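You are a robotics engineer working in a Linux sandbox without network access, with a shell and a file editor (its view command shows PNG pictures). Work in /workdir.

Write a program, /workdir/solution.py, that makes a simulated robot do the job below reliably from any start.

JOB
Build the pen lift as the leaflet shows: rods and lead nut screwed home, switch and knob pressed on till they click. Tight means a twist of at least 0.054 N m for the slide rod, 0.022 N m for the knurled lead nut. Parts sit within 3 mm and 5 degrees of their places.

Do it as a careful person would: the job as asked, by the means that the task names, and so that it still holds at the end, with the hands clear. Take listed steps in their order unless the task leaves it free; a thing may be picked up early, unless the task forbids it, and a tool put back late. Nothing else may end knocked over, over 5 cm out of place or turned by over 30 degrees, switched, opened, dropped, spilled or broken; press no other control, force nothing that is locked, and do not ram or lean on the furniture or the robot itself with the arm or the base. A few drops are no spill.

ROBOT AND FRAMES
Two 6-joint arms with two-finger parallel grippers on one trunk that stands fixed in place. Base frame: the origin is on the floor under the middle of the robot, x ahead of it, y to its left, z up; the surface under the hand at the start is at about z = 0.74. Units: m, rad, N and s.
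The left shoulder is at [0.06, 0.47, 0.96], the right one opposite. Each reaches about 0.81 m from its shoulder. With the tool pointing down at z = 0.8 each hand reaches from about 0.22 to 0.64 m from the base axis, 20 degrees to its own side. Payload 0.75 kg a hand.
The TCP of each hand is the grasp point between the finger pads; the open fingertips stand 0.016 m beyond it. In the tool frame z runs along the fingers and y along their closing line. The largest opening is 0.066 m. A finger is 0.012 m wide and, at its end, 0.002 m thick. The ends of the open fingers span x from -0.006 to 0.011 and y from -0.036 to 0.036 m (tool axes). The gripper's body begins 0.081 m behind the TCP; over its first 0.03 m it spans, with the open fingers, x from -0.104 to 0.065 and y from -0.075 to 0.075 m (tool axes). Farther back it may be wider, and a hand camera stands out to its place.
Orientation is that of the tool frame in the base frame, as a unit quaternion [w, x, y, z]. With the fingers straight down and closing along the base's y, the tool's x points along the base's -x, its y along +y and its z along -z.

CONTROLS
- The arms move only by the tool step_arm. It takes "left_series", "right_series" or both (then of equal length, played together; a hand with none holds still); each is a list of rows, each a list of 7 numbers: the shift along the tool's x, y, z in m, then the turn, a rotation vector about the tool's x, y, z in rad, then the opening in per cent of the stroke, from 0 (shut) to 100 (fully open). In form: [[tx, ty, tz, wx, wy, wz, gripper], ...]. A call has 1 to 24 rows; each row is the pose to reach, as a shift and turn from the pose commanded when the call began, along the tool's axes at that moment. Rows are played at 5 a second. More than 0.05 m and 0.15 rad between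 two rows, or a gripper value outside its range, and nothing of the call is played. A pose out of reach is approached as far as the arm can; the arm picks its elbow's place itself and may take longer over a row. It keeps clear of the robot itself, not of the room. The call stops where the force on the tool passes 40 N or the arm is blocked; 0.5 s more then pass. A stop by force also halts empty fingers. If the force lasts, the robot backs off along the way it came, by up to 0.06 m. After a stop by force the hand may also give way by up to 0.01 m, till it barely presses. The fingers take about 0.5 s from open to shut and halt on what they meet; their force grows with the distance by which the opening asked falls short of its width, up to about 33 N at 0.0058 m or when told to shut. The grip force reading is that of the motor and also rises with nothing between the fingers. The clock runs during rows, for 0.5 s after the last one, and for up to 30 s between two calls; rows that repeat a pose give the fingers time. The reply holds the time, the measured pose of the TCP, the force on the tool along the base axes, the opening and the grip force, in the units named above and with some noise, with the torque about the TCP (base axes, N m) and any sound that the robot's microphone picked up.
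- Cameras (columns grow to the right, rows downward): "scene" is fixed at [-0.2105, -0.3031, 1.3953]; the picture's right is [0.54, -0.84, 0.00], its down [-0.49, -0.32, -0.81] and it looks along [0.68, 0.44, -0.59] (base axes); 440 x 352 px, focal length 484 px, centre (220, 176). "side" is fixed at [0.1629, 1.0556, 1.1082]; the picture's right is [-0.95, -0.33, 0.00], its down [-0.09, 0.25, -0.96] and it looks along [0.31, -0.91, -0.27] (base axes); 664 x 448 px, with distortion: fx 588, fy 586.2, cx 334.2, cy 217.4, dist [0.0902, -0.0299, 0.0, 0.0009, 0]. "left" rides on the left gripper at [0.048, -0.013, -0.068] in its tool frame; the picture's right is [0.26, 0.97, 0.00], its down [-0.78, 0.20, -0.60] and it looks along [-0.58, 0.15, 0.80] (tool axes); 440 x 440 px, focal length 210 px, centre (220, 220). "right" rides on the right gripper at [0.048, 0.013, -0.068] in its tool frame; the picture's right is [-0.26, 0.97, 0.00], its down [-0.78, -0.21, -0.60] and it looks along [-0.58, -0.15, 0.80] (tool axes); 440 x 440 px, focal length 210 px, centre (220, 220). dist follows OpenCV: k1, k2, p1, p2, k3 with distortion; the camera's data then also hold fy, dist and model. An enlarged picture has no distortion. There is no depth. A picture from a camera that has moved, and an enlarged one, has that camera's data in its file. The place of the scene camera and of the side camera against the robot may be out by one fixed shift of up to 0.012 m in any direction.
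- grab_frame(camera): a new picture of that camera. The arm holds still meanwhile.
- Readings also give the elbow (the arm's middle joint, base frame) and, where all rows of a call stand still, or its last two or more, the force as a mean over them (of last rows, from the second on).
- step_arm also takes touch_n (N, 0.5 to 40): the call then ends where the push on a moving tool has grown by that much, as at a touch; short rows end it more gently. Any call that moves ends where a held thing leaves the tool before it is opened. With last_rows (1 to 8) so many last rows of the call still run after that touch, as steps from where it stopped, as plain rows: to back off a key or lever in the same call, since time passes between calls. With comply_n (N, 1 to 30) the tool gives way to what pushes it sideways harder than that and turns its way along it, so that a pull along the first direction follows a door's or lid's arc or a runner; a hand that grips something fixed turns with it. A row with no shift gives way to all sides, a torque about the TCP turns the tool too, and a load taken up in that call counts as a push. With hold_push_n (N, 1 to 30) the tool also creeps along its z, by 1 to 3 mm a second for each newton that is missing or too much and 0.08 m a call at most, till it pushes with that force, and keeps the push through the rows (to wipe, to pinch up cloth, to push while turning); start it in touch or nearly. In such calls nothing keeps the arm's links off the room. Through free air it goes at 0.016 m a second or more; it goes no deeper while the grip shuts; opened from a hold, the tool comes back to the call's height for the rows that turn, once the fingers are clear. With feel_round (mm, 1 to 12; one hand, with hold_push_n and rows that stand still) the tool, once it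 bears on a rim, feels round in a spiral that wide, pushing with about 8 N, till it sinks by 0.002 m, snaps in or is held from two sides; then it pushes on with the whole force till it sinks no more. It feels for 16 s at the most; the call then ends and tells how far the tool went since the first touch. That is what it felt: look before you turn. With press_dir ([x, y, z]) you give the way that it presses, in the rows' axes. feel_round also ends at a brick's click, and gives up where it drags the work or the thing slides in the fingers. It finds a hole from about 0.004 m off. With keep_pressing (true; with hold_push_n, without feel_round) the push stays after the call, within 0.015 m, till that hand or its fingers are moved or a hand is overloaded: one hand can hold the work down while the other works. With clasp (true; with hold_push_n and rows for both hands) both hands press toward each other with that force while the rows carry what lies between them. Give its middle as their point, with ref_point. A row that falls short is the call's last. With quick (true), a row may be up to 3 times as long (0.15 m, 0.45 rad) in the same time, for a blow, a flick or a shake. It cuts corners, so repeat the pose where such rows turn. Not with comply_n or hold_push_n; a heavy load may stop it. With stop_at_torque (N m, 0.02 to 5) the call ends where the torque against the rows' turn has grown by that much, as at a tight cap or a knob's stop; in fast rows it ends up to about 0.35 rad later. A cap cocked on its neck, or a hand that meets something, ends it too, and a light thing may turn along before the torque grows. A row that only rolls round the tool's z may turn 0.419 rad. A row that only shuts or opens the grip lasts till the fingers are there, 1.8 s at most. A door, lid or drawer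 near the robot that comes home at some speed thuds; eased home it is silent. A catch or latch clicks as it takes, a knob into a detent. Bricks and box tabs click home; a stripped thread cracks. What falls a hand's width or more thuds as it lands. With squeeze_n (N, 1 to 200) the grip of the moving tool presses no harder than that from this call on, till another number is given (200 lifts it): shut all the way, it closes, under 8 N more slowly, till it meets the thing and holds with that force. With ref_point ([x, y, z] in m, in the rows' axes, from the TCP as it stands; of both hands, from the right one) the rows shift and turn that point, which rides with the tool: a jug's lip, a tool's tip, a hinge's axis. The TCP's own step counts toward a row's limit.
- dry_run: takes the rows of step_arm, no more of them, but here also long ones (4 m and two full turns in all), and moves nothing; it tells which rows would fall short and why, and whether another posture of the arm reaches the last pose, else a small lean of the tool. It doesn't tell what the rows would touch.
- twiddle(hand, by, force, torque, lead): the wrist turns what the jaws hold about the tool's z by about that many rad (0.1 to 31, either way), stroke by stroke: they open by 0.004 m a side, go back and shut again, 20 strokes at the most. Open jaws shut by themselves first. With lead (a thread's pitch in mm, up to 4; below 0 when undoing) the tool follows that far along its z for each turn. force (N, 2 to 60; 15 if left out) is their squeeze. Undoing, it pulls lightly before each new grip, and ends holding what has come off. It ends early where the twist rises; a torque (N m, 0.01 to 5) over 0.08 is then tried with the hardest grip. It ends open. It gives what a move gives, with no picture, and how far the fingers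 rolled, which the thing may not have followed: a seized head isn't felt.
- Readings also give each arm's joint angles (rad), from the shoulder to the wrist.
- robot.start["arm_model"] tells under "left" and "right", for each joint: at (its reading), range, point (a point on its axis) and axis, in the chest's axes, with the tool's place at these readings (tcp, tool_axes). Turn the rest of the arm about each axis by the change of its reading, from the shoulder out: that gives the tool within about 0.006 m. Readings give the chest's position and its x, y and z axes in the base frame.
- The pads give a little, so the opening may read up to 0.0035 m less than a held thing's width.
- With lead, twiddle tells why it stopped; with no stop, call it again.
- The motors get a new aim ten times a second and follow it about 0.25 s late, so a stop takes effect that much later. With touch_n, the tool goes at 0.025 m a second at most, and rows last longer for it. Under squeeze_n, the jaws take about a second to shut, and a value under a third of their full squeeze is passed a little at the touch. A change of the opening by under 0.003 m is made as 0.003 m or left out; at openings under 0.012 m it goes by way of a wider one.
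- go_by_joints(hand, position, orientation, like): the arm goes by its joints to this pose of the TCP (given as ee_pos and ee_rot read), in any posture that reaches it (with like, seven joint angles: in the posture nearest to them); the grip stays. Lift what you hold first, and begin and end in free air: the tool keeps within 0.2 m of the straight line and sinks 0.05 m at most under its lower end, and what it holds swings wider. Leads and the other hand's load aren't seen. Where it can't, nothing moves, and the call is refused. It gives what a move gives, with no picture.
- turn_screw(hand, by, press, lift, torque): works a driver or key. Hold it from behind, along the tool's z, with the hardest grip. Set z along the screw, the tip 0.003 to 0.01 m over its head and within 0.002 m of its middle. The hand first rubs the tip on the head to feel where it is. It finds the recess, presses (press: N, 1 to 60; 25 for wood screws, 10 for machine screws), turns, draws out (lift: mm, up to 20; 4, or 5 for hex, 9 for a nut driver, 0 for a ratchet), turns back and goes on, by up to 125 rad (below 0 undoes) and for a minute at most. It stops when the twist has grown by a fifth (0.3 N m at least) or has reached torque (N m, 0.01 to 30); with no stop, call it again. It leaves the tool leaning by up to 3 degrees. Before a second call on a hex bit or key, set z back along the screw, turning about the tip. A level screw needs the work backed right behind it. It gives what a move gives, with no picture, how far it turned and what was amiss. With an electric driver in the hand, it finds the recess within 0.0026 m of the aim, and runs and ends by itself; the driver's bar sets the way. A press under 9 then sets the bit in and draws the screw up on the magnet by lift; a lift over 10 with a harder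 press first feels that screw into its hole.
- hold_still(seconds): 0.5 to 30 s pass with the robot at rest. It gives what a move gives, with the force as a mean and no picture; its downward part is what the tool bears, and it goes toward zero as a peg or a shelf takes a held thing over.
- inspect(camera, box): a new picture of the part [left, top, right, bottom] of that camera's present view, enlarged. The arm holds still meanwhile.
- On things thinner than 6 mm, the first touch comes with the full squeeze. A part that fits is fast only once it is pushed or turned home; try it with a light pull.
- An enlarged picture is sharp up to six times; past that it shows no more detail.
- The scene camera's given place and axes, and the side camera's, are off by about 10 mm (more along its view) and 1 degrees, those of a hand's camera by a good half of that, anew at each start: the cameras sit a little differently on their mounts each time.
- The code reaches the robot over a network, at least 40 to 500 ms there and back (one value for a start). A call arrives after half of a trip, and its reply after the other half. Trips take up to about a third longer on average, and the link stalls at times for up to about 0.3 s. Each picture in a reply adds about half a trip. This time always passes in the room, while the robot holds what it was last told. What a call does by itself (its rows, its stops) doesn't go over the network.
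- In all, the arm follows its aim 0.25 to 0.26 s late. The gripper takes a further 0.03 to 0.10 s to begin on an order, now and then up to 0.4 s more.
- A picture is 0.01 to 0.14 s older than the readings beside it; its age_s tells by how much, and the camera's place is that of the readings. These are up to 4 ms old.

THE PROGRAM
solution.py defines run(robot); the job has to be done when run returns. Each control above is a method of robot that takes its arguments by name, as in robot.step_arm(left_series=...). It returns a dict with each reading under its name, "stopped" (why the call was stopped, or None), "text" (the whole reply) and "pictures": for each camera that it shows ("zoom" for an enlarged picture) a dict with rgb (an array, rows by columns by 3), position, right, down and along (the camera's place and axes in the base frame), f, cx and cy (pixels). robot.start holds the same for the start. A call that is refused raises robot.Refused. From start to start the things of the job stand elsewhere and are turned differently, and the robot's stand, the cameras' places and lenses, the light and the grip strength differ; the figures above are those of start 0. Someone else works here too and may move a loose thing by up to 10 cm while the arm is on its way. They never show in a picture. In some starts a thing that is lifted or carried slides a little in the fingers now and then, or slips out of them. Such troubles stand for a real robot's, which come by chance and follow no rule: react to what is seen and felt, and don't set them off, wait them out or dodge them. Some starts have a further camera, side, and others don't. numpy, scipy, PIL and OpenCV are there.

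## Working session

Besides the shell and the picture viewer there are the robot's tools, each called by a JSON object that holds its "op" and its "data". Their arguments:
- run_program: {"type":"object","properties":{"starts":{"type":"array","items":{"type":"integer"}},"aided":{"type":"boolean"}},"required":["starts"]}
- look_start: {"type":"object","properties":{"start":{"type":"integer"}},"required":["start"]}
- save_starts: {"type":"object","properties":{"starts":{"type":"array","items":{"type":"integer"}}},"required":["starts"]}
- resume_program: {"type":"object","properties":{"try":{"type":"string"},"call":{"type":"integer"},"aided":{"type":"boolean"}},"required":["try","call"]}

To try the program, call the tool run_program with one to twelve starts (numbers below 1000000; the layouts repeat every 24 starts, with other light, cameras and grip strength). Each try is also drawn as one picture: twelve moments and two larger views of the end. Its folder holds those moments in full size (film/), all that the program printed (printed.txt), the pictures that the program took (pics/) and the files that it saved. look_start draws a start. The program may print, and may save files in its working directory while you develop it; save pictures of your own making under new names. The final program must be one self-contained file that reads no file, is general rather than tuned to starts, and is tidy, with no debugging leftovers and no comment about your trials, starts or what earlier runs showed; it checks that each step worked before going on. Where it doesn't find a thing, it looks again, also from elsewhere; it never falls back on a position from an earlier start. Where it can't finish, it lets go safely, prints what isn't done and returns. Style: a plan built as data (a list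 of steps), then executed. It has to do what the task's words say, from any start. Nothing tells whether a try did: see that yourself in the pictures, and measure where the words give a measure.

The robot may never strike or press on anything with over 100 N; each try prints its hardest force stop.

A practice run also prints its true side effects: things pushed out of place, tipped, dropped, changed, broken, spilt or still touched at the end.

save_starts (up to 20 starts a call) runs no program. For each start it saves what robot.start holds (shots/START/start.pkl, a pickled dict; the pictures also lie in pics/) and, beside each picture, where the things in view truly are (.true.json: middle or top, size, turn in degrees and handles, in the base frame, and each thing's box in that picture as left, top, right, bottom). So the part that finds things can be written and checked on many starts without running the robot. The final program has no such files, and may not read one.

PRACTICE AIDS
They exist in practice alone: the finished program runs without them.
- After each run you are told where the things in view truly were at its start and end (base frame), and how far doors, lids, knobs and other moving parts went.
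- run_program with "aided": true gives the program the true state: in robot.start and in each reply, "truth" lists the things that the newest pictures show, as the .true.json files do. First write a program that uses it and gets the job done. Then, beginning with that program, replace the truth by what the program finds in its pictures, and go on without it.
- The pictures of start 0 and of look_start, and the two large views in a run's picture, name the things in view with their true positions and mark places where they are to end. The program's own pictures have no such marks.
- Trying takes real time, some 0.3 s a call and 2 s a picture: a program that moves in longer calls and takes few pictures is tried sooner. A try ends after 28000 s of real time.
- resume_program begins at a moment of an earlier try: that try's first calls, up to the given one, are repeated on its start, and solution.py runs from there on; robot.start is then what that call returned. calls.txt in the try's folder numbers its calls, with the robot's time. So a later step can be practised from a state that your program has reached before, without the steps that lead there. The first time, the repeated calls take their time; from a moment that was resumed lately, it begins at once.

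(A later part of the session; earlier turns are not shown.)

{"op": "run_program", "data": {"starts": [164,165,166,167,168,169,170,171,172,173,174,175]}}

```text
start 164: the program crashed; ended at 175 s after 121 calls; force stops 0; side effects: none; picture: runs/039_start164/film.png
truly, at the start (base frame, m): pen lift base middle [0.478, 0.245, 0.755], turned -93.0 degrees; lead screw motor middle [0.525, 0.558, 0.826], turned 77.0 degrees; pen carriage middle [0.41, 0.599, 0.756], turned -99.0 degrees; stop sleeve middle [0.49, 0.51, 0.766], turned 104.0 degrees; linear bearing middle [0.578, -0.062, 0.754], turned -180.0 degrees; rubber bumper middle [0.593, 0.064, 0.745], turned 47.0 degrees; stop sleeve middle [0.458, 0.475, 0.766], turned -90.0 degrees; linear bearing middle [0.527, -0.207, 0.754], turned 71.0 degrees; rubber bumper middle [0.47, 0.0, 0.754], turned -90.0 degrees; top bridge middle [0.404, 0.073, 0.759], turned -144.0 degrees; red-sealed bearing middle [0.47, -0.056, 0.758], turned -90.0 degrees; plotter pen middle [0.462, 0.388, 0.803], turned -90.0 degrees; copper pen weight middle [0.587, 0.186, 0.747], turned -13.0 degrees; slide rod middle [0.526, 0.455, 0.81], turned -90.0 degrees; slide rod middle [0.526, 0.39, 0.81], turned -90.0 degrees; knurled lead nut middle [0.59, 0.121, 0.748], turned 28.0 degrees
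truly, at the end (base frame, m): pen lift base middle [0.478, 0.245, 0.755], turned -93.0 degrees; lead screw motor middle [0.525, 0.558, 0.826], turned 77.0 degrees; pen carriage middle [0.41, 0.599, 0.756], turned -99.0 degrees; stop sleeve middle [0.49, 0.51, 0.766], turned 104.0 degrees; linear bearing middle [0.578, -0.062, 0.754], turned -180.0 degrees; rubber bumper middle [0.593, 0.064, 0.745], turned 47.0 degrees; stop sleeve middle [0.458, 0.475, 0.766], turned -90.0 degrees; linear bearing middle [0.527, -0.207, 0.754], turned 71.0 degrees; rubber bumper middle [0.47, 0.0, 0.754], turned -90.0 degrees; top bridge middle [0.404, 0.073, 0.759], turned -144.0 degrees; red-sealed bearing middle [0.47, -0.056, 0.758], turned -90.0 degrees; plotter pen middle [0.462, 0.388, 0.803], turned -90.0 degrees; copper pen weight middle [0.587, 0.186, 0.747], turned -13.0 degrees; slide rod middle [0.526, 0.455, 0.81], turned -90.0 degrees; slide rod middle [0.526, 0.39, 0.81], turned -90.0 degrees; knurled lead nut middle [0.59, 0.121, 0.748], turned 28.0 degrees
calibrated 22 0.51 [ 15.9   0.9   3.8 -31.3 -29.7  20.1] [ -4.9   1.9  -0.2   5.9  -2.8 -33.7]
calibrated 35 0.85 [ 15.   -2.3   4.1 -31.3 -29.4  20.4] [ -3.4   1.   -4.3   2.4   1.5 -32.3]
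calibrated 36 0.75 [ 15.2  -2.5   4.  -31.5 -29.3  20.7] [ -3.5   0.6  -3.9   2.4   1.4 -32.3]
calibrated 53 0.81 [ 15.   -4.    7.1 -30.9 -32.4  19.9] [ -3.8   1.7  -4.2   2.1   1.3 -32.4]
found motor 0.92; carriage 1.18; bridge 1.17; slide rod 0.90; pen 0.86; slide rod 0.70; bumper 1.23; weight 1.
found motor 0.97; carriage 1.22; bridge 1.20; pen 0.88; slide rod 0.84; slide rod 0.76; bumper 1.22; weight 1.
label [-9.6 -9.6  0.   0. ]
Traceback (most recent call last):
  File "solution.py", line 2694, in run
    save(builder, "s")  #D
    ~~~~^^^^^^^^^^^^^^
  File "solution.py", line 2745, in save
    pickle.dump(state_of(B),open('state_%s.pkl'%name,'wb')); log('SAVED',name,'at call',REC.n,'cpu %d mem %d'%(time.process_time(),resource.getrusage(0).ru_maxrss/1e3))
                                                                                        ^^^^^
AttributeError: 'NoneType' object has no attribute 'n'

start 165: the program crashed; ended at 220 s after 124 calls; force stops 0; side effects: none; picture: runs/039_start165/film.png
truly, at the start (base frame, m): pen lift base middle [0.47, 0.018, 0.755], turned -80.0 degrees; lead screw motor middle [0.586, 0.03, 0.817], turned 19.0 degrees; pen carriage middle [0.359, 0.243, 0.759], turned -92.0 degrees; stop sleeve middle [0.703, 0.298, 0.757], turned -103.0 degrees; linear bearing middle [0.593, 0.143, 0.754], turned 103.0 degrees; rubber bumper middle [0.603, -0.119, 0.745], turned -29.0 degrees; stop sleeve middle [0.431, 0.273, 0.766], turned -92.0 degrees; linear bearing middle [0.7, -0.273, 0.754], turned -163.0 degrees; rubber bumper middle [0.47, -0.2, 0.754], turned -90.0 degrees; top bridge middle [0.42, -0.37, 0.752], turned -85.0 degrees; red-sealed bearing middle [0.47, -0.256, 0.758], turned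 -90.0 degrees; plotter pen middle [0.431, 0.186, 0.803], turned -92.0 degrees; copper pen weight middle [0.585, -0.228, 0.747], turned -108.0 degrees; slide rod middle [0.498, 0.251, 0.81], turned -92.0 degrees; slide rod middle [0.495, 0.186, 0.81], turned -92.0 degrees; knurled lead nut middle [0.614, -0.376, 0.748], turned 129.0 degrees
truly, at the end (base frame, m): pen lift base middle [0.47, 0.018, 0.755], turned -80.0 degrees; lead screw motor middle [0.586, 0.03, 0.817], turned 19.0 degrees; pen carriage middle [0.359, 0.243, 0.759], turned -92.0 degrees; stop sleeve middle [0.703, 0.298, 0.757], turned -103.0 degrees; linear bearing middle [0.593, 0.143, 0.754], turned 103.0 degrees; rubber bumper middle [0.603, -0.119, 0.745], turned -29.0 degrees; stop sleeve middle [0.431, 0.273, 0.766], turned -92.0 degrees; linear bearing middle [0.7, -0.273, 0.754], turned -163.0 degrees; rubber bumper middle [0.47, -0.2, 0.754], turned -90.0 degrees; top bridge middle [0.42, -0.37, 0.752], turned -85.0 degrees; red-sealed bearing middle [0.47, -0.256, 0.758], turned -90.0 degrees; plotter pen middle [0.431, 0.186, 0.803], turned -92.0 degrees; copper pen weight middle [0.585, -0.228, 0.747], turned -108.0 degrees; slide rod middle [0.498, 0.251, 0.81], turned -92.0 degrees; slide rod middle [0.495, 0.186, 0.81], turned -92.0 degrees; knurled lead nut middle [0.614, -0.376, 0.748], turned 129.0 degrees
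calibrated 18 0.37 [ 22.2  -3.4   6.6 -61.5  -5.8  40.3] [-7.6 -4.7  0.2  9.4 27.1 23.3]
calibrated 31 0.77 [ 25.3  -1.4   7.8 -63.7  -7.   41.9] [-6.7 -0.4  0.5 11.1 26.7 23.8]
calibrated 31 0.64 [ 25.8  -1.2   7.4 -63.8  -6.6  41.8] [-6.9 -1.   1.3 11.6 26.9 24. ]
calibrated 48 0.92 [ 24.7  -2.7  10.2 -63.7  -8.9  41.6] [-6.4 -1.3  1.5 10.9 26.4 23.9]
found motor 0.99; carriage 1.23; bridge 1.22; slide rod 0.80; pen 0.79; slide rod 0.71; bumper 1.22; bumper 1.
found motor 1.00; carriage 1.25; bridge 1.26; pen 0.89; slide rod 0.74; slide rod 0.69; bumper 1.24; bumper 1.
label [-8.1 -9.1 -7.3  0. ]
Traceback (most recent call last):
  File "solution.py", line 2694, in run
    save(builder, "s")  #D
    ~~~~^^^^^^^^^^^^^^
  File "solution.py", line 2745, in save
    pickle.dump(state_of(B),open('state_%s.pkl'%name,'wb')); log('SAVED',name,'at call',REC.n,'cpu %d mem %d'%(time.process_time(),resource.getrusage(0).ru_maxrss/1e3))
                                                                                        ^^^^^
AttributeError: 'NoneType' object has no attribute 'n'

start 166: the program crashed; ended at 189 s after 123 calls; force stops 0; side effects: none; picture: runs/039_start166/film.png
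truly, at the start (base frame, m): pen lift base middle [0.428, 0.173, 0.755], turned -84.0 degrees; lead screw motor middle [0.527, 0.574, 0.817], turned -85.0 degrees; pen carriage middle [0.33, 0.384, 0.759], turned -92.0 degrees; stop sleeve middle [0.366, 0.618, 0.757], turned 50.0 degrees; linear bearing middle [0.297, -0.025, 0.763], turned -25.0 degrees; rubber bumper middle [0.412, 0.052, 0.751], turned -174.0 degrees; stop sleeve middle [0.402, 0.414, 0.766], turned -92.0 degrees; linear bearing middle [0.377, 0.008, 0.763], turned 158.0 degrees; rubber bumper middle [0.419, -0.044, 0.754], turned -93.0 degrees; top bridge middle [0.332, -0.162, 0.756], turned 58.0 degrees; red-sealed bearing middle [0.417, -0.1, 0.758], turned -93.0 degrees; plotter pen middle [0.403, 0.327, 0.803], turned -92.0 degrees; copper pen weight middle [0.419, -0.214, 0.747], turned -103.0 degrees; slide rod middle [0.469, 0.391, 0.81], turned -92.0 degrees; slide rod middle [0.467, 0.326, 0.81], turned -92.0 degrees; knurled lead nut middle [0.477, -0.185, 0.753], turned 96.0 degrees
truly, at the end (base frame, m): pen lift base middle [0.428, 0.173, 0.755], turned -84.0 degrees; lead screw motor middle [0.527, 0.574, 0.817], turned -85.0 degrees; pen carriage middle [0.33, 0.384, 0.759], turned -92.0 degrees; stop sleeve middle [0.366, 0.618, 0.757], turned 50.0 degrees; linear bearing middle [0.297, -0.025, 0.763], turned -25.0 degrees; rubber bumper middle [0.412, 0.052, 0.751], turned -174.0 degrees; stop sleeve middle [0.402, 0.414, 0.766], turned -92.0 degrees; linear bearing middle [0.377, 0.008, 0.763], turned 158.0 degrees; rubber bumper middle [0.419, -0.044, 0.754], turned -93.0 degrees; top bridge middle [0.332, -0.162, 0.756], turned 58.0 degrees; red-sealed bearing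 middle [0.417, -0.1, 0.758], turned -93.0 degrees; plotter pen middle [0.403, 0.327, 0.803], turned -92.0 degrees; copper pen weight middle [0.419, -0.214, 0.747], turned -103.0 degrees; slide rod middle [0.469, 0.391, 0.81], turned -92.0 degrees; slide rod middle [0.467, 0.326, 0.81], turned -92.0 degrees; knurled lead nut middle [0.477, -0.185, 0.753], turned 96.0 degrees
calibrated 20 0.58 [ 25.2   8.1  -1.  -83.7  11.   20.5] [ 12.3   7.6  -9.  -11.6 -27.  -11. ]
calibrated 34 0.72 [ 21.6   5.6  -5.1 -83.3  16.3  13.6] [ 12.5   2.2  -1.4 -11.2 -31.   -8.1]
calibrated 34 0.66 [ 21.5   5.6  -5.2 -83.2  16.5  13.5] [ 12.5   2.   -1.2 -11.1 -31.   -8.1]
calibrated 52 0.91 [ 21.5   3.2  -1.7 -82.7  13.6  13.3] [ 13.1   2.6  -1.1 -11.2 -31.1  -8.2]
found motor 0.95; carriage 1.21; bridge 1.14; slide rod 0.84; pen 0.79; slide rod 0.65; bumper 1.26; stop slee
found motor 1.00; carriage 1.24; bridge 1.19; pen 0.88; slide rod 0.83; slide rod 0.77; bumper 1.26; stop slee
label [ 9.3 -9.7 -2.  -5.6]
Traceback (most recent call last):
  File "solution.py", line 2694, in run
    save(builder, "s")  #D
    ~~~~^^^^^^^^^^^^^^
  File "solution.py", line 2745, in save
    pickle.dump(state_of(B),open('state_%s.pkl'%name,'wb')); log('SAVED',name,'at call',REC.n,'cpu %d mem %d'%(time.process_time(),resource.getrusage(0).ru_maxrss/1e3))
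                                                                                        ^^^^^
AttributeError: 'NoneType' object has no attribute 'n'

start 167: the program crashed; ended at 176 s after 123 calls; force stops 0; side effects: none; picture: runs/039_start167/film.png
truly, at the start (base frame, m): pen lift base middle [0.462, 0.27, 0.755], turned -100.0 degrees; lead screw motor middle [0.599, 0.626, 0.817], turned -80.0 degrees; pen carriage middle [0.351, 0.523, 0.759], turned 90.0 degrees; stop sleeve middle [0.524, 0.419, 0.766], turned -31.0 degrees; linear bearing middle [0.486, -0.108, 0.754], turned -18.0 degrees; rubber bumper middle [0.591, 0.418, 0.745], turned 114.0 degrees; stop sleeve middle [0.437, 0.538, 0.766], turned -89.0 degrees; linear bearing middle [0.505, 0.109, 0.763], turned -35.0 degrees; rubber bumper middle [0.47, 0.05, 0.754], turned -90.0 degrees; top bridge middle [0.38, -0.137, 0.751], turned 100.0 degrees; red-sealed bearing middle [0.47, -0.006, 0.758], turned -90.0 degrees; plotter pen middle [0.442, 0.451, 0.803], turned -89.0 degrees; copper pen weight middle [0.548, 0.125, 0.756], turned 122.0 degrees; slide rod middle [0.505, 0.519, 0.81], turned -89.0 degrees; slide rod middle [0.506, 0.454, 0.81], turned -89.0 degrees; knurled lead nut middle [0.269, 0.232, 0.748], turned 163.0 degrees
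truly, at the end (base frame, m): pen lift base middle [0.462, 0.27, 0.755], turned -100.0 degrees; lead screw motor middle [0.599, 0.626, 0.817], turned -80.0 degrees; pen carriage middle [0.351, 0.523, 0.759], turned 90.0 degrees; stop sleeve middle [0.524, 0.419, 0.766], turned -31.0 degrees; linear bearing middle [0.486, -0.108, 0.754], turned -18.0 degrees; rubber bumper middle [0.591, 0.418, 0.745], turned 114.0 degrees; stop sleeve middle [0.437, 0.538, 0.766], turned -89.0 degrees; linear bearing middle [0.505, 0.109, 0.763], turned -35.0 degrees; rubber bumper middle [0.47, 0.05, 0.754], turned -90.0 degrees; top bridge middle [0.38, -0.137, 0.751], turned 100.0 degrees; red-sealed bearing middle [0.47, -0.006, 0.758], turned -90.0 degrees; plotter pen middle [0.442, 0.451, 0.803], turned -89.0 degrees; copper pen weight middle [0.548, 0.125, 0.756], turned 122.0 degrees; slide rod middle [0.505, 0.519, 0.81], turned -89.0 degrees; slide rod middle [0.506, 0.454, 0.81], turned -89.0 degrees; knurled lead nut middle [0.269, 0.232, 0.748], turned 163.0 degrees
calibrated 21 0.71 [ 28.8  -0.9   1.6 -79.5 -14.5  22.9] [  8.5   9.1  -6.3 -27.3  -8.8 -30. ]
calibrated 35 1.03 [ 30.1   6.7  -4.3 -82.5 -12.3  21.5] [  8.3   2.5  -0.5 -26.7  -7.9 -28.3]
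calibrated 35 0.77 [ 30.1   7.3  -6.1 -82.5 -10.8  21.5] [  8.3   1.5   0.3 -26.5  -7.9 -28.3]
calibrated 52 0.97 [ 29.7   4.7  -3.3 -82.2 -13.3  21. ] [  7.1   1.2   1.7 -26.1  -9.2 -29. ]
found motor 1.00; carriage 1.26; bridge 1.28; pen 0.87; slide rod 0.81; slide rod 0.80; bumper 1.22; bumper 1.
found motor 0.96; carriage 1.26; bridge 1.28; pen 0.87; slide rod 0.77; slide rod 0.75; bumper 1.21; bumper 1.
label [-3.   9.7 -9.8  0. ]
Traceback (most recent call last):
  File "solution.py", line 2694, in run
    save(builder, "s")  #D
    ~~~~^^^^^^^^^^^^^^
  File "solution.py", line 2745, in save
    pickle.dump(state_of(B),open('state_%s.pkl'%name,'wb')); log('SAVED',name,'at call',REC.n,'cpu %d mem %d'%(time.process_time(),resource.getrusage(0).ru_maxrss/1e3))
                                                                                        ^^^^^
AttributeError: 'NoneType' object has no attribute 'n'

start 168: the program crashed; ended at 180 s after 123 calls; force stops 0; side effects: none; picture: runs/039_start168/film.png
truly, at the start (base frame, m): pen lift base middle [0.507, 0.233, 0.755], turned -102.0 degrees; lead screw motor middle [0.67, 0.546, 0.817], turned -27.0 degrees; pen carriage middle [0.373, 0.44, 0.759], turned -90.0 degrees; stop sleeve middle [0.504, 0.496, 0.766], turned -147.0 degrees; linear bearing middle [0.298, -0.144, 0.754], turned -13.0 degrees; rubber bumper middle [0.47, 0.058, 0.754], turned -90.0 degrees; stop sleeve middle [0.443, 0.473, 0.766], turned -90.0 degrees; linear bearing middle [0.409, -0.076, 0.763], turned 63.0 degrees; rubber bumper middle [0.47, 0.0, 0.754], turned -90.0 degrees; top bridge middle [0.406, 0.055, 0.763], turned -153.0 degrees; red-sealed bearing middle [0.47, -0.056, 0.758],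 turned -90.0 degrees; plotter pen middle [0.447, 0.386, 0.803], turned -90.0 degrees; copper pen weight middle [0.609, 0.165, 0.747], turned -172.0 degrees; slide rod middle [0.511, 0.453, 0.81], turned -90.0 degrees; slide rod middle [0.511, 0.388, 0.81], turned -90.0 degrees; knurled lead nut middle [0.272, -0.073, 0.748], turned 53.0 degrees
truly, at the end (base frame, m): pen lift base middle [0.507, 0.233, 0.755], turned -102.0 degrees; lead screw motor middle [0.67, 0.546, 0.817], turned -27.0 degrees; pen carriage middle [0.373, 0.44, 0.759], turned -90.0 degrees; stop sleeve middle [0.504, 0.496, 0.766], turned -147.0 degrees; linear bearing middle [0.298, -0.144, 0.754], turned -13.0 degrees; rubber bumper middle [0.47, 0.058, 0.754], turned -90.0 degrees; stop sleeve middle [0.443, 0.473, 0.766], turned -90.0 degrees; linear bearing middle [0.409, -0.076, 0.763], turned 63.0 degrees; rubber bumper middle [0.47, 0.0, 0.754], turned -90.0 degrees; top bridge middle [0.406, 0.055, 0.763], turned -153.0 degrees; red-sealed bearing middle [0.47, -0.056, 0.758], turned -90.0 degrees; plotter pen middle [0.447, 0.386, 0.803], turned -90.0 degrees; copper pen weight middle [0.609, 0.165, 0.747], turned -172.0 degrees; slide rod middle [0.511, 0.453, 0.81], turned -90.0 degrees; slide rod middle [0.511, 0.388, 0.81], turned -90.0 degrees; knurled lead nut middle [0.272, -0.073, 0.748], turned 53.0 degrees
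calibrated 23 0.46 [ 17.4   2.3   0.1 -49.8  -9.2  -4. ] [-8.5  1.8 -2.7 21.3  2.1 20.1]
calibrated 37 0.63 [ 16.6  -0.    3.2 -48.6 -11.1  -5.2] [-9.6 -0.4  4.4 22.7 -3.4 19.2]
calibrated 37 0.55 [ 16.5  -0.7   4.3 -48.3 -11.4  -5.3] [-9.5 -0.7  5.3 22.9 -4.1 19.2]
calibrated 54 0.74 [ 15.8  -1.9   7.1 -47.5 -14.1  -6. ] [-8.8  0.7  4.  22.4 -3.6 19.4]
found motor 1.02; carriage 1.23; bridge 1.13; slide rod 0.85; pen 0.80; slide rod 0.63; bumper 1.24; stop slee
found motor 0.97; carriage 1.25; bridge 1.13; slide rod 0.86; pen 0.70; slide rod 0.65; bumper 1.26; weight 1.
label [-9.3 -1.2  0.   0. ]
Traceback (most recent call last):
  File "solution.py", line 2694, in run
    save(builder, "s")  #D
    ~~~~^^^^^^^^^^^^^^
  File "solution.py", line 2745, in save
    pickle.dump(state_of(B),open('state_%s.pkl'%name,'wb')); log('SAVED',name,'at call',REC.n,'cpu %d mem %d'%(time.process_time(),resource.getrusage(0).ru_maxrss/1e3))
                                                                                        ^^^^^
AttributeError: 'NoneType' object has no attribute 'n'

start 169: the program crashed; ended at 194 s after 122 calls; force stops 0; side effects: none; picture: runs/039_start169/film.png
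truly, at the start (base frame, m): pen lift base middle [0.424, 0.192, 0.755], turned -86.0 degrees; lead screw motor middle [0.659, 0.515, 0.817], turned 16.0 degrees; pen carriage middle [0.327, 0.399, 0.759], turned -92.0 degrees; stop sleeve middle [0.527, 0.448, 0.757], turned -16.0 degrees; linear bearing middle [0.452, 0.07, 0.754], turned 110.0 degrees; rubber bumper middle [0.558, 0.236, 0.745], turned -101.0 degrees; stop sleeve middle [0.399, 0.429, 0.766], turned -92.0 degrees; linear bearing middle [0.328, -0.16, 0.763], turned -135.0 degrees; rubber bumper middle [0.42, -0.05, 0.754], turned -90.0 degrees; top bridge middle [0.388, -0.227, 0.746], turned -174.0 degrees; red-sealed bearing middle [0.42, -0.106, 0.758], turned -90.0 degrees; plotter pen middle [0.4, 0.342, 0.803], turned -92.0 degrees; copper pen weight middle [0.57, -0.116, 0.747], turned 139.0 degrees; slide rod middle [0.466, 0.407, 0.81], turned -92.0 degrees; slide rod middle [0.464, 0.342, 0.81], turned -92.0 degrees; knurled lead nut middle [0.31, -0.05, 0.757], turned -76.0 degrees
truly, at the end (base frame, m): pen lift base middle [0.424, 0.192, 0.755], turned -86.0 degrees; lead screw motor middle [0.659, 0.515, 0.817], turned 16.0 degrees; pen carriage middle [0.327, 0.399, 0.759], turned -92.0 degrees; stop sleeve middle [0.527, 0.448, 0.757], turned -16.0 degrees; linear bearing middle [0.452, 0.07, 0.754], turned 110.0 degrees; rubber bumper middle [0.558, 0.236, 0.745], turned -101.0 degrees; stop sleeve middle [0.399, 0.429, 0.766], turned -92.0 degrees; linear bearing middle [0.328, -0.16, 0.763], turned -135.0 degrees; rubber bumper middle [0.42, -0.05, 0.754], turned -90.0 degrees; top bridge middle [0.388, -0.227, 0.746], turned -174.0 degrees; red-sealed bearing middle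 [0.42, -0.106, 0.758], turned -90.0 degrees; plotter pen middle [0.4, 0.342, 0.803], turned -92.0 degrees; copper pen weight middle [0.57, -0.116, 0.747], turned 139.0 degrees; slide rod middle [0.466, 0.407, 0.81], turned -92.0 degrees; slide rod middle [0.464, 0.342, 0.81], turned -92.0 degrees; knurled lead nut middle [0.31, -0.05, 0.757], turned -76.0 degrees
calibrated 18 0.62 [  9.3   2.   -5.7 -28.3   1.   39.5] [ -5.    5.5  -7.1  -8.8  28.  -14.2]
calibrated 33 0.75 [ 15.    0.8   2.3 -29.   -3.5  41. ] [ -3.1   6.6  -2.1  -5.6  23.3 -12.1]
calibrated 32 0.66 [ 15.5   1.5   2.2 -28.9  -3.4  41. ] [ -2.5   7.1  -2.6  -5.5  23.6 -11.6]
calibrated 48 0.99 [ 15.   -2.    6.4 -28.3  -6.7  41.6] [ -1.9   9.6  -4.3  -5.7  24.3 -11.5]
found motor 0.98; carriage 1.24; bridge 1.26; pen 0.89; slide rod 0.79; slide rod 0.72; bumper 1.24; stop slee
found motor 0.96; carriage 1.15; bridge 1.27; pen 0.91; slide rod 0.81; slide rod 0.75; bumper 1.25; bumper 1.
label [-9.2 -1.5  0.  -3.3]
Traceback (most recent call last):
  File "solution.py", line 2694, in run
    save(builder, "s")  #D
    ~~~~^^^^^^^^^^^^^^
  File "solution.py", line 2745, in save
    pickle.dump(state_of(B),open('state_%s.pkl'%name,'wb')); log('SAVED',name,'at call',REC.n,'cpu %d mem %d'%(time.process_time(),resource.getrusage(0).ru_maxrss/1e3))
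                                                                                        ^^^^^
AttributeError: 'NoneType' object has no attribute 'n'

start 170: the program crashed; ended at 234 s after 121 calls; force stops 0; side effects: none; picture: runs/039_start170/film.png
truly, at the start (base frame, m): pen lift base middle [0.529, 0.044, 0.755], turned -92.0 degrees; lead screw motor middle [0.463, 0.475, 0.817], turned 111.0 degrees; pen carriage middle [0.428, 0.281, 0.759], turned -95.0 degrees; stop sleeve middle [0.57, 0.312, 0.766], turned -82.0 degrees; linear bearing middle [0.32, -0.024, 0.754], turned -57.0 degrees; rubber bumper middle [0.59, -0.136, 0.754], turned 101.0 degrees; stop sleeve middle [0.501, 0.307, 0.766], turned -95.0 degrees; linear bearing middle [0.698, -0.215, 0.754], turned 129.0 degrees; rubber bumper middle [0.52, -0.15, 0.754], turned -90.0 degrees; top bridge middle [0.631, 0.04, 0.746], turned -90.0 degrees; red-sealed bearing middle [0.52, -0.206, 0.758], turned -90.0 degrees; plotter pen middle [0.498, 0.22, 0.803], turned -95.0 degrees; copper pen weight middle [0.393, -0.137, 0.756], turned -6.0 degrees; slide rod middle [0.567, 0.281, 0.81], turned -95.0 degrees; slide rod middle [0.562, 0.217, 0.81], turned -95.0 degrees; knurled lead nut middle [0.534, -0.345, 0.748], turned 151.0 degrees
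truly, at the end (base frame, m): pen lift base middle [0.529, 0.044, 0.755], turned -92.0 degrees; lead screw motor middle [0.463, 0.475, 0.817], turned 111.0 degrees; pen carriage middle [0.428, 0.281, 0.759], turned -95.0 degrees; stop sleeve middle [0.57, 0.312, 0.766], turned -82.0 degrees; linear bearing middle [0.32, -0.024, 0.754], turned -57.0 degrees; rubber bumper middle [0.59, -0.136, 0.754], turned 101.0 degrees; stop sleeve middle [0.501, 0.307, 0.766], turned -95.0 degrees; linear bearing middle [0.698, -0.215, 0.754], turned 129.0 degrees; rubber bumper middle [0.52, -0.15, 0.754], turned -90.0 degrees; top bridge middle [0.631, 0.04, 0.746], turned -90.0 degrees; red-sealed bearing middle [0.52, -0.206, 0.758], turned -90.0 degrees; plotter pen middle [0.498, 0.22, 0.803], turned -95.0 degrees; copper pen weight middle [0.393, -0.137, 0.756], turned -6.0 degrees; slide rod middle [0.567, 0.281, 0.81], turned -95.0 degrees; slide rod middle [0.562, 0.217, 0.81], turned -95.0 degrees; knurled lead nut middle [0.534, -0.345, 0.748], turned 151.0 degrees
calibrated 21 0.41 [ 15.8   0.3   0.3 -28.6   3.4  35. ] [  7.1  -0.    3.6 -19.9  10.2 -27. ]
calibrated 36 0.73 [ 11.   -3.1   5.4 -27.5   2.4  31.7] [  7.4  -2.5   2.  -18.7  10.9 -28. ]
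calibrated 36 0.68 [ 10.8  -3.    5.5 -27.5   2.3  31.5] [  7.6  -2.6   2.4 -18.7  10.5 -28. ]
calibrated 55 0.93 [ 10.3  -5.2   7.9 -27.4   1.1  31.1] [  7.7  -3.9   2.4 -19.4  11.5 -27.7]
found motor 1.03; carriage 1.24; bridge 1.27; pen 0.85; slide rod 0.70; slide rod 0.60; bumper 1.23; weight 1.
found motor 1.00; carriage 1.22; bridge 1.27; pen 0.86; slide rod 0.75; slide rod 0.71; bumper 1.24; bumper 1.
label [-7.7  0.  -9.4 -3.8]
Traceback (most recent call last):
  File "solution.py", line 2694, in run
    save(builder, "s")  #D
    ~~~~^^^^^^^^^^^^^^
  File "solution.py", line 2745, in save
    pickle.dump(state_of(B),open('state_%s.pkl'%name,'wb')); log('SAVED',name,'at call',REC.n,'cpu %d mem %d'%(time.process_time(),resource.getrusage(0).ru_maxrss/1e3))
                                                                                        ^^^^^
AttributeError: 'NoneType' object has no attribute 'n'

start 171: the program crashed; ended at 195 s after 124 calls; force stops 0; side effects: none; picture: runs/039_start171/film.png
truly, at the start (base frame, m): pen lift base middle [0.472, 0.175, 0.755], turned -123.0 degrees; lead screw motor middle [0.375, 0.579, 0.817], turned 88.0 degrees; pen carriage middle [0.379, 0.468, 0.759], turned -87.0 degrees; stop sleeve middle [0.365, 0.371, 0.766], turned 63.0 degrees; linear bearing middle [0.331, -0.256, 0.754], turned 1.0 degrees; rubber bumper middle [0.646, -0.144, 0.745], turned 26.0 degrees; stop sleeve middle [0.461, 0.421, 0.766], turned -90.0 degrees; linear bearing middle [0.302, 0.085, 0.754], turned 153.0 degrees; rubber bumper middle [0.47, -0.05, 0.754], turned -90.0 degrees; top bridge middle [0.377, -0.08, 0.763], turned 92.0 degrees; red-sealed bearing middle [0.47, -0.106, 0.758], turned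 -90.0 degrees; plotter pen middle [0.465, 0.334, 0.803], turned -90.0 degrees; copper pen weight middle [0.548, 0.03, 0.756], turned -21.0 degrees; slide rod middle [0.529, 0.401, 0.81], turned -90.0 degrees; slide rod middle [0.529, 0.336, 0.81], turned -90.0 degrees; knurled lead nut middle [0.539, -0.251, 0.748], turned 86.0 degrees
truly, at the end (base frame, m): pen lift base middle [0.472, 0.175, 0.755], turned -123.0 degrees; lead screw motor middle [0.375, 0.579, 0.817], turned 88.0 degrees; pen carriage middle [0.379, 0.468, 0.759], turned -87.0 degrees; stop sleeve middle [0.365, 0.371, 0.766], turned 63.0 degrees; linear bearing middle [0.331, -0.256, 0.754], turned 1.0 degrees; rubber bumper middle [0.646, -0.144, 0.745], turned 26.0 degrees; stop sleeve middle [0.461, 0.421, 0.766], turned -90.0 degrees; linear bearing middle [0.302, 0.085, 0.754], turned 153.0 degrees; rubber bumper middle [0.47, -0.05, 0.754], turned -90.0 degrees; top bridge middle [0.377, -0.08, 0.763], turned 92.0 degrees; red-sealed bearing middle [0.47, -0.106, 0.758], turned -90.0 degrees; plotter pen middle [0.465, 0.334, 0.803], turned -90.0 degrees; copper pen weight middle [0.548, 0.03, 0.756], turned -21.0 degrees; slide rod middle [0.529, 0.401, 0.81], turned -90.0 degrees; slide rod middle [0.529, 0.336, 0.81], turned -90.0 degrees; knurled lead nut middle [0.539, -0.251, 0.748], turned 86.0 degrees
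calibrated 22 0.39 [ 10.2   0.5   1.8 -13.6 -19.4  -0.4] [-21.2  -3.   -0.5  25.8  25.2   3.2]
calibrated 38 0.64 [ 12.2  -3.3   6.6 -13.4 -22.2  -1.3] [-20.5  -4.7   3.3  25.8  25.4   6.6]
calibrated 39 0.63 [ 12.8  -3.1   5.5 -13.6 -21.1  -1.3] [-20.   -6.    4.   25.7  25.8   7.6]
calibrated 54 0.74 [ 11.8  -6.    7.3 -12.6 -22.3  -2.4] [-20.8  -6.5   3.8  25.4  26.7   7.5]
found motor 1.00; carriage 1.25; bridge 1.22; slide rod 0.86; pen 0.80; slide rod 0.74; knob 1.22; weight 1.20
found motor 1.00; carriage 1.26; bridge 1.23; pen 0.87; slide rod 0.79; slide rod 0.75; bumper 1.26; knob 1.24
label [ 9.3 -1.9 -6.8 -9.6]
Traceback (most recent call last):
  File "solution.py", line 2694, in run
    save(builder, "s")  #D
    ~~~~^^^^^^^^^^^^^^
  File "solution.py", line 2745, in save
    pickle.dump(state_of(B),open('state_%s.pkl'%name,'wb')); log('SAVED',name,'at call',REC.n,'cpu %d mem %d'%(time.process_time(),resource.getrusage(0).ru_maxrss/1e3))
                                                                                        ^^^^^
AttributeError: 'NoneType' object has no attribute 'n'

start 172: the program crashed; ended at 225 s after 126 calls; force stops 0; side effects: none; picture: runs/039_start172/film.png
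truly, at the start (base frame, m): pen lift base middle [0.512, 0.207, 0.755], turned -88.0 degrees; lead screw motor middle [0.465, 0.615, 0.817], turned -58.0 degrees; pen carriage middle [0.37, 0.434, 0.759], turned -92.0 degrees; stop sleeve middle [0.602, 0.421, 0.757], turned 72.0 degrees; linear bearing middle [0.301, -0.168, 0.754], turned -131.0 degrees; rubber bumper middle [0.604, -0.002, 0.745], turned -7.0 degrees; stop sleeve middle [0.441, 0.465, 0.766], turned -92.0 degrees; linear bearing middle [0.306, 0.154, 0.754], turned -172.0 degrees; rubber bumper middle [0.47, 0.0, 0.754], turned -90.0 degrees; top bridge middle [0.405, 0.07, 0.76], turned -90.0 degrees; red-sealed bearing middle [0.47, -0.056, 0.758], turned -90.0 degrees; plotter pen middle [0.443, 0.378, 0.803], turned -92.0 degrees; copper pen weight middle [0.342, -0.081, 0.756], turned -7.0 degrees; slide rod middle [0.509, 0.443, 0.81], turned -92.0 degrees; slide rod middle [0.507, 0.378, 0.81], turned -92.0 degrees; knurled lead nut middle [0.621, -0.151, 0.748], turned 65.0 degrees
truly, at the end (base frame, m): pen lift base middle [0.512, 0.207, 0.755], turned -88.0 degrees; lead screw motor middle [0.465, 0.615, 0.817], turned -58.0 degrees; pen carriage middle [0.37, 0.434, 0.759], turned -92.0 degrees; stop sleeve middle [0.602, 0.421, 0.757], turned 72.0 degrees; linear bearing middle [0.301, -0.168, 0.754], turned -131.0 degrees; rubber bumper middle [0.604, -0.002, 0.745], turned -7.0 degrees; stop sleeve middle [0.441, 0.465, 0.766], turned -92.0 degrees; linear bearing middle [0.306, 0.154, 0.754], turned -172.0 degrees; rubber bumper middle [0.47, 0.0, 0.754], turned -90.0 degrees; top bridge middle [0.405, 0.07, 0.76], turned -90.0 degrees; red-sealed bearing middle [0.47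, -0.056, 0.758], turned -90.0 degrees; plotter pen middle [0.443, 0.378, 0.803], turned -92.0 degrees; copper pen weight middle [0.342, -0.081, 0.756], turned -7.0 degrees; slide rod middle [0.509, 0.443, 0.81], turned -92.0 degrees; slide rod middle [0.507, 0.378, 0.81], turned -92.0 degrees; knurled lead nut middle [0.621, -0.151, 0.748], turned 65.0 degrees
calibrated 20 0.78 [ 43.3  11.6  -4.9 -92.2 -52.3  36.7] [ -6.7  -2.3   1.6  14.8 -13.3 -56. ]
calibrated 34 1.02 [ 38.6   5.6 -12.7 -91.8 -45.   36.4] [-12.1  -8.4   3.1  15.5 -12.1 -58.4]
calibrated 34 1.01 [ 38.4   5.5 -12.9 -91.7 -45.   36.3] [-12.4  -9.2   4.5  15.6 -13.  -58.6]
calibrated 50 1.32 [ 37.1   4.1 -11.3 -90.7 -46.9  35.7] [-12.5  -8.2   3.3  14.8 -13.2 -58.7]
found motor 0.92; carriage 1.24; bridge 1.11; pen 0.76; slide rod 0.76; slide rod 0.71; bumper 1.24; bumper 1.
found motor 0.99; carriage 1.24; bridge 1.21; pen 0.85; slide rod 0.78; slide rod 0.69; bumper 1.24; bumper 1.
label [-6.4 -7.8  8.6 -9.6]
Traceback (most recent call last):
  File "solution.py", line 2694, in run
    save(builder, "s")  #D
    ~~~~^^^^^^^^^^^^^^
  File "solution.py", line 2745, in save
    pickle.dump(state_of(B),open('state_%s.pkl'%name,'wb')); log('SAVED',name,'at call',REC.n,'cpu %d mem %d'%(time.process_time(),resource.getrusage(0).ru_maxrss/1e3))
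                                                                                        ^^^^^
AttributeError: 'NoneType' object has no attribute 'n'

start 173: the program crashed; ended at 191 s after 121 calls; force stops 0; side effects: none; picture: runs/039_start173/film.png
truly, at the start (base frame, m): pen lift base middle [0.465, 0.105, 0.755], turned -95.0 degrees; lead screw motor middle [0.548, 0.148, 0.761], turned 95.0 degrees; pen carriage middle [0.379, 0.435, 0.759], turned 104.0 degrees; stop sleeve middle [0.629, 0.292, 0.757], turned 89.0 degrees; linear bearing middle [0.298, 0.12, 0.754], turned 76.0 degrees; rubber bumper middle [0.553, -0.166, 0.751], turned 157.0 degrees; stop sleeve middle [0.458, 0.375, 0.766], turned -90.0 degrees; linear bearing middle [0.48, -0.292, 0.754], turned 129.0 degrees; rubber bumper middle [0.463, -0.109, 0.754], turned -94.0 degrees; top bridge middle [0.43, -0.079, 0.764], turned 136.0 degrees; red-sealed bearing middle [0.458, -0.165, 0.758], turned -95.0 degrees; plotter pen middle [0.462, 0.288, 0.803], turned -90.0 degrees; copper pen weight middle [0.362, -0.241, 0.752], turned -3.0 degrees; slide rod middle [0.526, 0.355, 0.81], turned -90.0 degrees; slide rod middle [0.526, 0.29, 0.81], turned -90.0 degrees; knurled lead nut middle [0.559, 0.105, 0.748], turned -171.0 degrees
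truly, at the end (base frame, m): pen lift base middle [0.465, 0.105, 0.755], turned -95.0 degrees; lead screw motor middle [0.548, 0.148, 0.761], turned 95.0 degrees; pen carriage middle [0.379, 0.435, 0.759], turned 104.0 degrees; stop sleeve middle [0.629, 0.292, 0.757], turned 89.0 degrees; linear bearing middle [0.298, 0.12, 0.754], turned 76.0 degrees; rubber bumper middle [0.553, -0.166, 0.751], turned 157.0 degrees; stop sleeve middle [0.458, 0.375, 0.766], turned -90.0 degrees; linear bearing middle [0.48, -0.292, 0.754], turned 129.0 degrees; rubber bumper middle [0.463, -0.109, 0.754], turned -94.0 degrees; top bridge middle [0.43, -0.079, 0.764], turned 136.0 degrees; red-sealed bearing middle [0.458, -0.165, 0.758], turned -95.0 degrees; plotter pen middle [0.462, 0.288, 0.803], turned -90.0 degrees; copper pen weight middle [0.362, -0.241, 0.752], turned -3.0 degrees; slide rod middle [0.526, 0.355, 0.81], turned -90.0 degrees; slide rod middle [0.526, 0.29, 0.81], turned -90.0 degrees; knurled lead nut middle [0.559, 0.105, 0.748], turned -171.0 degrees
calibrated 21 0.49 [  8.7  -0.2   5.8 -49.3  15.7   1.4] [  4.3   1.1  -1.2  10.8 -21.1 -83.6]
calibrated 35 0.76 [  9.    1.    4.  -51.5  17.7   3.4] [  7.   -0.4   1.5  10.  -25.6 -83.7]
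calibrated 35 0.71 [  9.1   1.    4.3 -51.6  17.6   3.6] [  7.2  -0.6   2.   10.1 -25.8 -83.6]
calibrated 53 0.84 [  8.9  -0.2   7.1 -51.4  14.8   3.3] [  7.   -0.4   2.4  10.  -26.4 -83.9]
found motor 0.93; carriage 1.26; bridge 1.19; slide rod 0.83; pen 0.81; slide rod 0.80; knob 1.21; stop sleeve
found motor 0.90; carriage 1.26; bridge 1.22; slide rod 0.85; pen 0.82; slide rod 0.71; knob 1.18; stop sleeve
label [ 0.   0.  -2.   8.1]
Traceback (most recent call last):
  File "solution.py", line 2694, in run
    save(builder, "s")  #D
    ~~~~^^^^^^^^^^^^^^
  File "solution.py", line 2745, in save
    pickle.dump(state_of(B),open('state_%s.pkl'%name,'wb')); log('SAVED',name,'at call',REC.n,'cpu %d mem %d'%(time.process_time(),resource.getrusage(0).ru_maxrss/1e3))
                                                                                        ^^^^^
AttributeError: 'NoneType' object has no attribute 'n'

start 174: the program crashed; ended at 193 s after 123 calls; force stops 0; side effects: none; picture: runs/039_start174/film.png
truly, at the start (base frame, m): pen lift base middle [0.444, 0.182, 0.755], turned -92.0 degrees; lead screw motor middle [0.536, 0.533, 0.817], turned 151.0 degrees; pen carriage middle [0.302, 0.412, 0.759], turned -99.0 degrees; stop sleeve middle [0.62, 0.439, 0.757], turned -146.0 degrees; linear bearing middle [0.581, -0.152, 0.754], turned 133.0 degrees; rubber bumper middle [0.418, 0.065, 0.745], turned 99.0 degrees; stop sleeve middle [0.377, 0.433, 0.766], turned -99.0 degrees; linear bearing middle [0.499, 0.056, 0.754], turned -163.0 degrees; rubber bumper middle [0.42, -0.05, 0.754], turned -90.0 degrees; top bridge middle [0.404, -0.028, 0.764], turned 151.0 degrees; red-sealed bearing middle [0.42, -0.106, 0.758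], turned -90.0 degrees; plotter pen middle [0.367, 0.346, 0.803], turned -99.0 degrees; copper pen weight middle [0.347, -0.26, 0.747], turned 163.0 degrees; slide rod middle [0.441, 0.402, 0.81], turned -99.0 degrees; slide rod middle [0.431, 0.338, 0.81], turned -99.0 degrees; knurled lead nut middle [0.299, -0.134, 0.757], turned -165.0 degrees
truly, at the end (base frame, m): pen lift base middle [0.444, 0.182, 0.755], turned -92.0 degrees; lead screw motor middle [0.536, 0.533, 0.817], turned 151.0 degrees; pen carriage middle [0.302, 0.412, 0.759], turned -99.0 degrees; stop sleeve middle [0.62, 0.439, 0.757], turned -146.0 degrees; linear bearing middle [0.581, -0.152, 0.754], turned 133.0 degrees; rubber bumper middle [0.418, 0.065, 0.745], turned 99.0 degrees; stop sleeve middle [0.377, 0.433, 0.766], turned -99.0 degrees; linear bearing middle [0.499, 0.056, 0.754], turned -163.0 degrees; rubber bumper middle [0.42, -0.05, 0.754], turned -90.0 degrees; top bridge middle [0.404, -0.028, 0.764], turned 151.0 degrees; red-sealed bearing middle [0.42, -0.106, 0.758], turned -90.0 degrees; plotter pen middle [0.367, 0.346, 0.803], turned -99.0 degrees; copper pen weight middle [0.347, -0.26, 0.747], turned 163.0 degrees; slide rod middle [0.441, 0.402, 0.81], turned -99.0 degrees; slide rod middle [0.431, 0.338, 0.81], turned -99.0 degrees; knurled lead nut middle [0.299, -0.134, 0.757], turned -165.0 degrees
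calibrated 17 0.56 [-19.2   1.8   3.2  64.3  -4.7  46.4] [  1.9   7.2  -8.1 -15.8  17.9  24.7]
calibrated 28 0.75 [-24.2   2.1  -6.5  68.9   3.   37. ] [  2.3   6.4  -8.5 -19.1  19.5  28.6]
calibrated 28 0.69 [-24.2   2.3  -6.8  69.1   3.2  36.6] [  2.4   6.2  -8.3 -19.1  19.4  28.8]
calibrated 45 0.95 [-24.3  -2.9  -4.2  68.7   2.9  37.6] [  1.9   4.7  -8.1 -19.5  20.1  28.2]
found motor 0.98; carriage 1.19; bridge 1.16; pen 0.78; slide rod 0.74; slide rod 0.69; bumper 1.21; stop slee
found motor 0.96; carriage 1.23; bridge 1.16; pen 0.87; slide rod 0.82; slide rod 0.74; bumper 1.20; knob 1.20
label [-9.6 -9.6  0.  -3. ]
Traceback (most recent call last):
  File "solution.py", line 2694, in run
    save(builder, "s")  #D
    ~~~~^^^^^^^^^^^^^^
  File "solution.py", line 2745, in save
    pickle.dump(state_of(B),open('state_%s.pkl'%name,'wb')); log('SAVED',name,'at call',REC.n,'cpu %d mem %d'%(time.process_time(),resource.getrusage(0).ru_maxrss/1e3))
                                                                                        ^^^^^
AttributeError: 'NoneType' object has no attribute 'n'

start 175: the program crashed; ended at 197 s after 124 calls; force stops 0; side effects: none; picture: runs/039_start175/film.png
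truly, at the start (base frame, m): pen lift base middle [0.49, 0.181, 0.755], turned -83.0 degrees; lead screw motor middle [0.604, 0.54, 0.817], turned -116.0 degrees; pen carriage middle [0.362, 0.417, 0.759], turned 73.0 degrees; stop sleeve middle [0.596, 0.231, 0.757], turned -43.0 degrees; linear bearing middle [0.558, -0.062, 0.763], turned -101.0 degrees; rubber bumper middle [0.59, 0.026, 0.745], turned 101.0 degrees; stop sleeve middle [0.437, 0.427, 0.766], turned -91.0 degrees; linear bearing middle [0.599, 0.089, 0.754], turned 109.0 degrees; rubber bumper middle [0.47, -0.05, 0.754], turned -90.0 degrees; top bridge middle [0.386, 0.01, 0.762], turned 113.0 degrees; red-sealed bearing middle [0.47, -0.106, 0.758], turned -90.0 degrees; plotter pen middle [0.44, 0.34, 0.803], turned -91.0 degrees; copper pen weight middle [0.659, -0.169, 0.747], turned -77.0 degrees; slide rod middle [0.505, 0.406, 0.81], turned -91.0 degrees; slide rod middle [0.504, 0.341, 0.81], turned -91.0 degrees; knurled lead nut middle [0.617, -0.12, 0.748], turned -111.0 degrees
truly, at the end (base frame, m): pen lift base middle [0.49, 0.181, 0.755], turned -83.0 degrees; lead screw motor middle [0.604, 0.54, 0.817], turned -116.0 degrees; pen carriage middle [0.362, 0.417, 0.759], turned 73.0 degrees; stop sleeve middle [0.596, 0.231, 0.757], turned -43.0 degrees; linear bearing middle [0.558, -0.062, 0.763], turned -101.0 degrees; rubber bumper middle [0.59, 0.026, 0.745], turned 101.0 degrees; stop sleeve middle [0.437, 0.427, 0.766], turned -91.0 degrees; linear bearing middle [0.599, 0.089, 0.754], turned 109.0 degrees; rubber bumper middle [0.47, -0.05, 0.754], turned -90.0 degrees; top bridge middle [0.386, 0.01, 0.762], turned 113.0 degrees; red-sealed bearing middle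 [0.47, -0.106, 0.758], turned -90.0 degrees; plotter pen middle [0.44, 0.34, 0.803], turned -91.0 degrees; copper pen weight middle [0.659, -0.169, 0.747], turned -77.0 degrees; slide rod middle [0.505, 0.406, 0.81], turned -91.0 degrees; slide rod middle [0.504, 0.341, 0.81], turned -91.0 degrees; knurled lead nut middle [0.617, -0.12, 0.748], turned -111.0 degrees
calibrated 22 0.47 [ -8.4  -2.9  -3.2   7.9   3.  -31.7] [  1.9  -3.9  -4.1   4.9 -17.5  58.4]
calibrated 38 0.66 [ -7.7  -2.5  -1.1   9.2   3.1 -31.2] [  0.9  -5.6   1.3  10.6 -19.7  59.3]
calibrated 38 0.61 [ -7.7  -2.3  -1.1   9.2   2.9 -31.1] [  0.9  -5.7   1.8  10.7 -20.2  59.2]
calibrated 54 0.81 [ -8.1  -5.2   0.3  10.1   2.5 -31.8] [  0.4  -5.6   0.8  10.4 -18.9  59.2]
found motor 0.95; carriage 1.22; bridge 1.20; slide rod 0.83; pen 0.79; slide rod 0.69; bumper 1.20; bumper 1.
found motor 0.94; carriage 1.20; bridge 1.20; slide rod 0.87; pen 0.84; slide rod 0.65; bumper 1.25; bumper 1.
label [ 0.   0.   9.6 -9.7]
Traceback (most recent call last):
  File "solution.py", line 2694, in run
    save(builder, "s")  #D
    ~~~~^^^^^^^^^^^^^^
  File "solution.py", line 2745, in save
    pickle.dump(state_of(B),open('state_%s.pkl'%name,'wb')); log('SAVED',name,'at call',REC.n,'cpu %d mem %d'%(time.process_time(),resource.getrusage(0).ru_maxrss/1e3))
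                                                                                        ^^^^^
AttributeError: 'NoneType' object has no attribute 'n'
```

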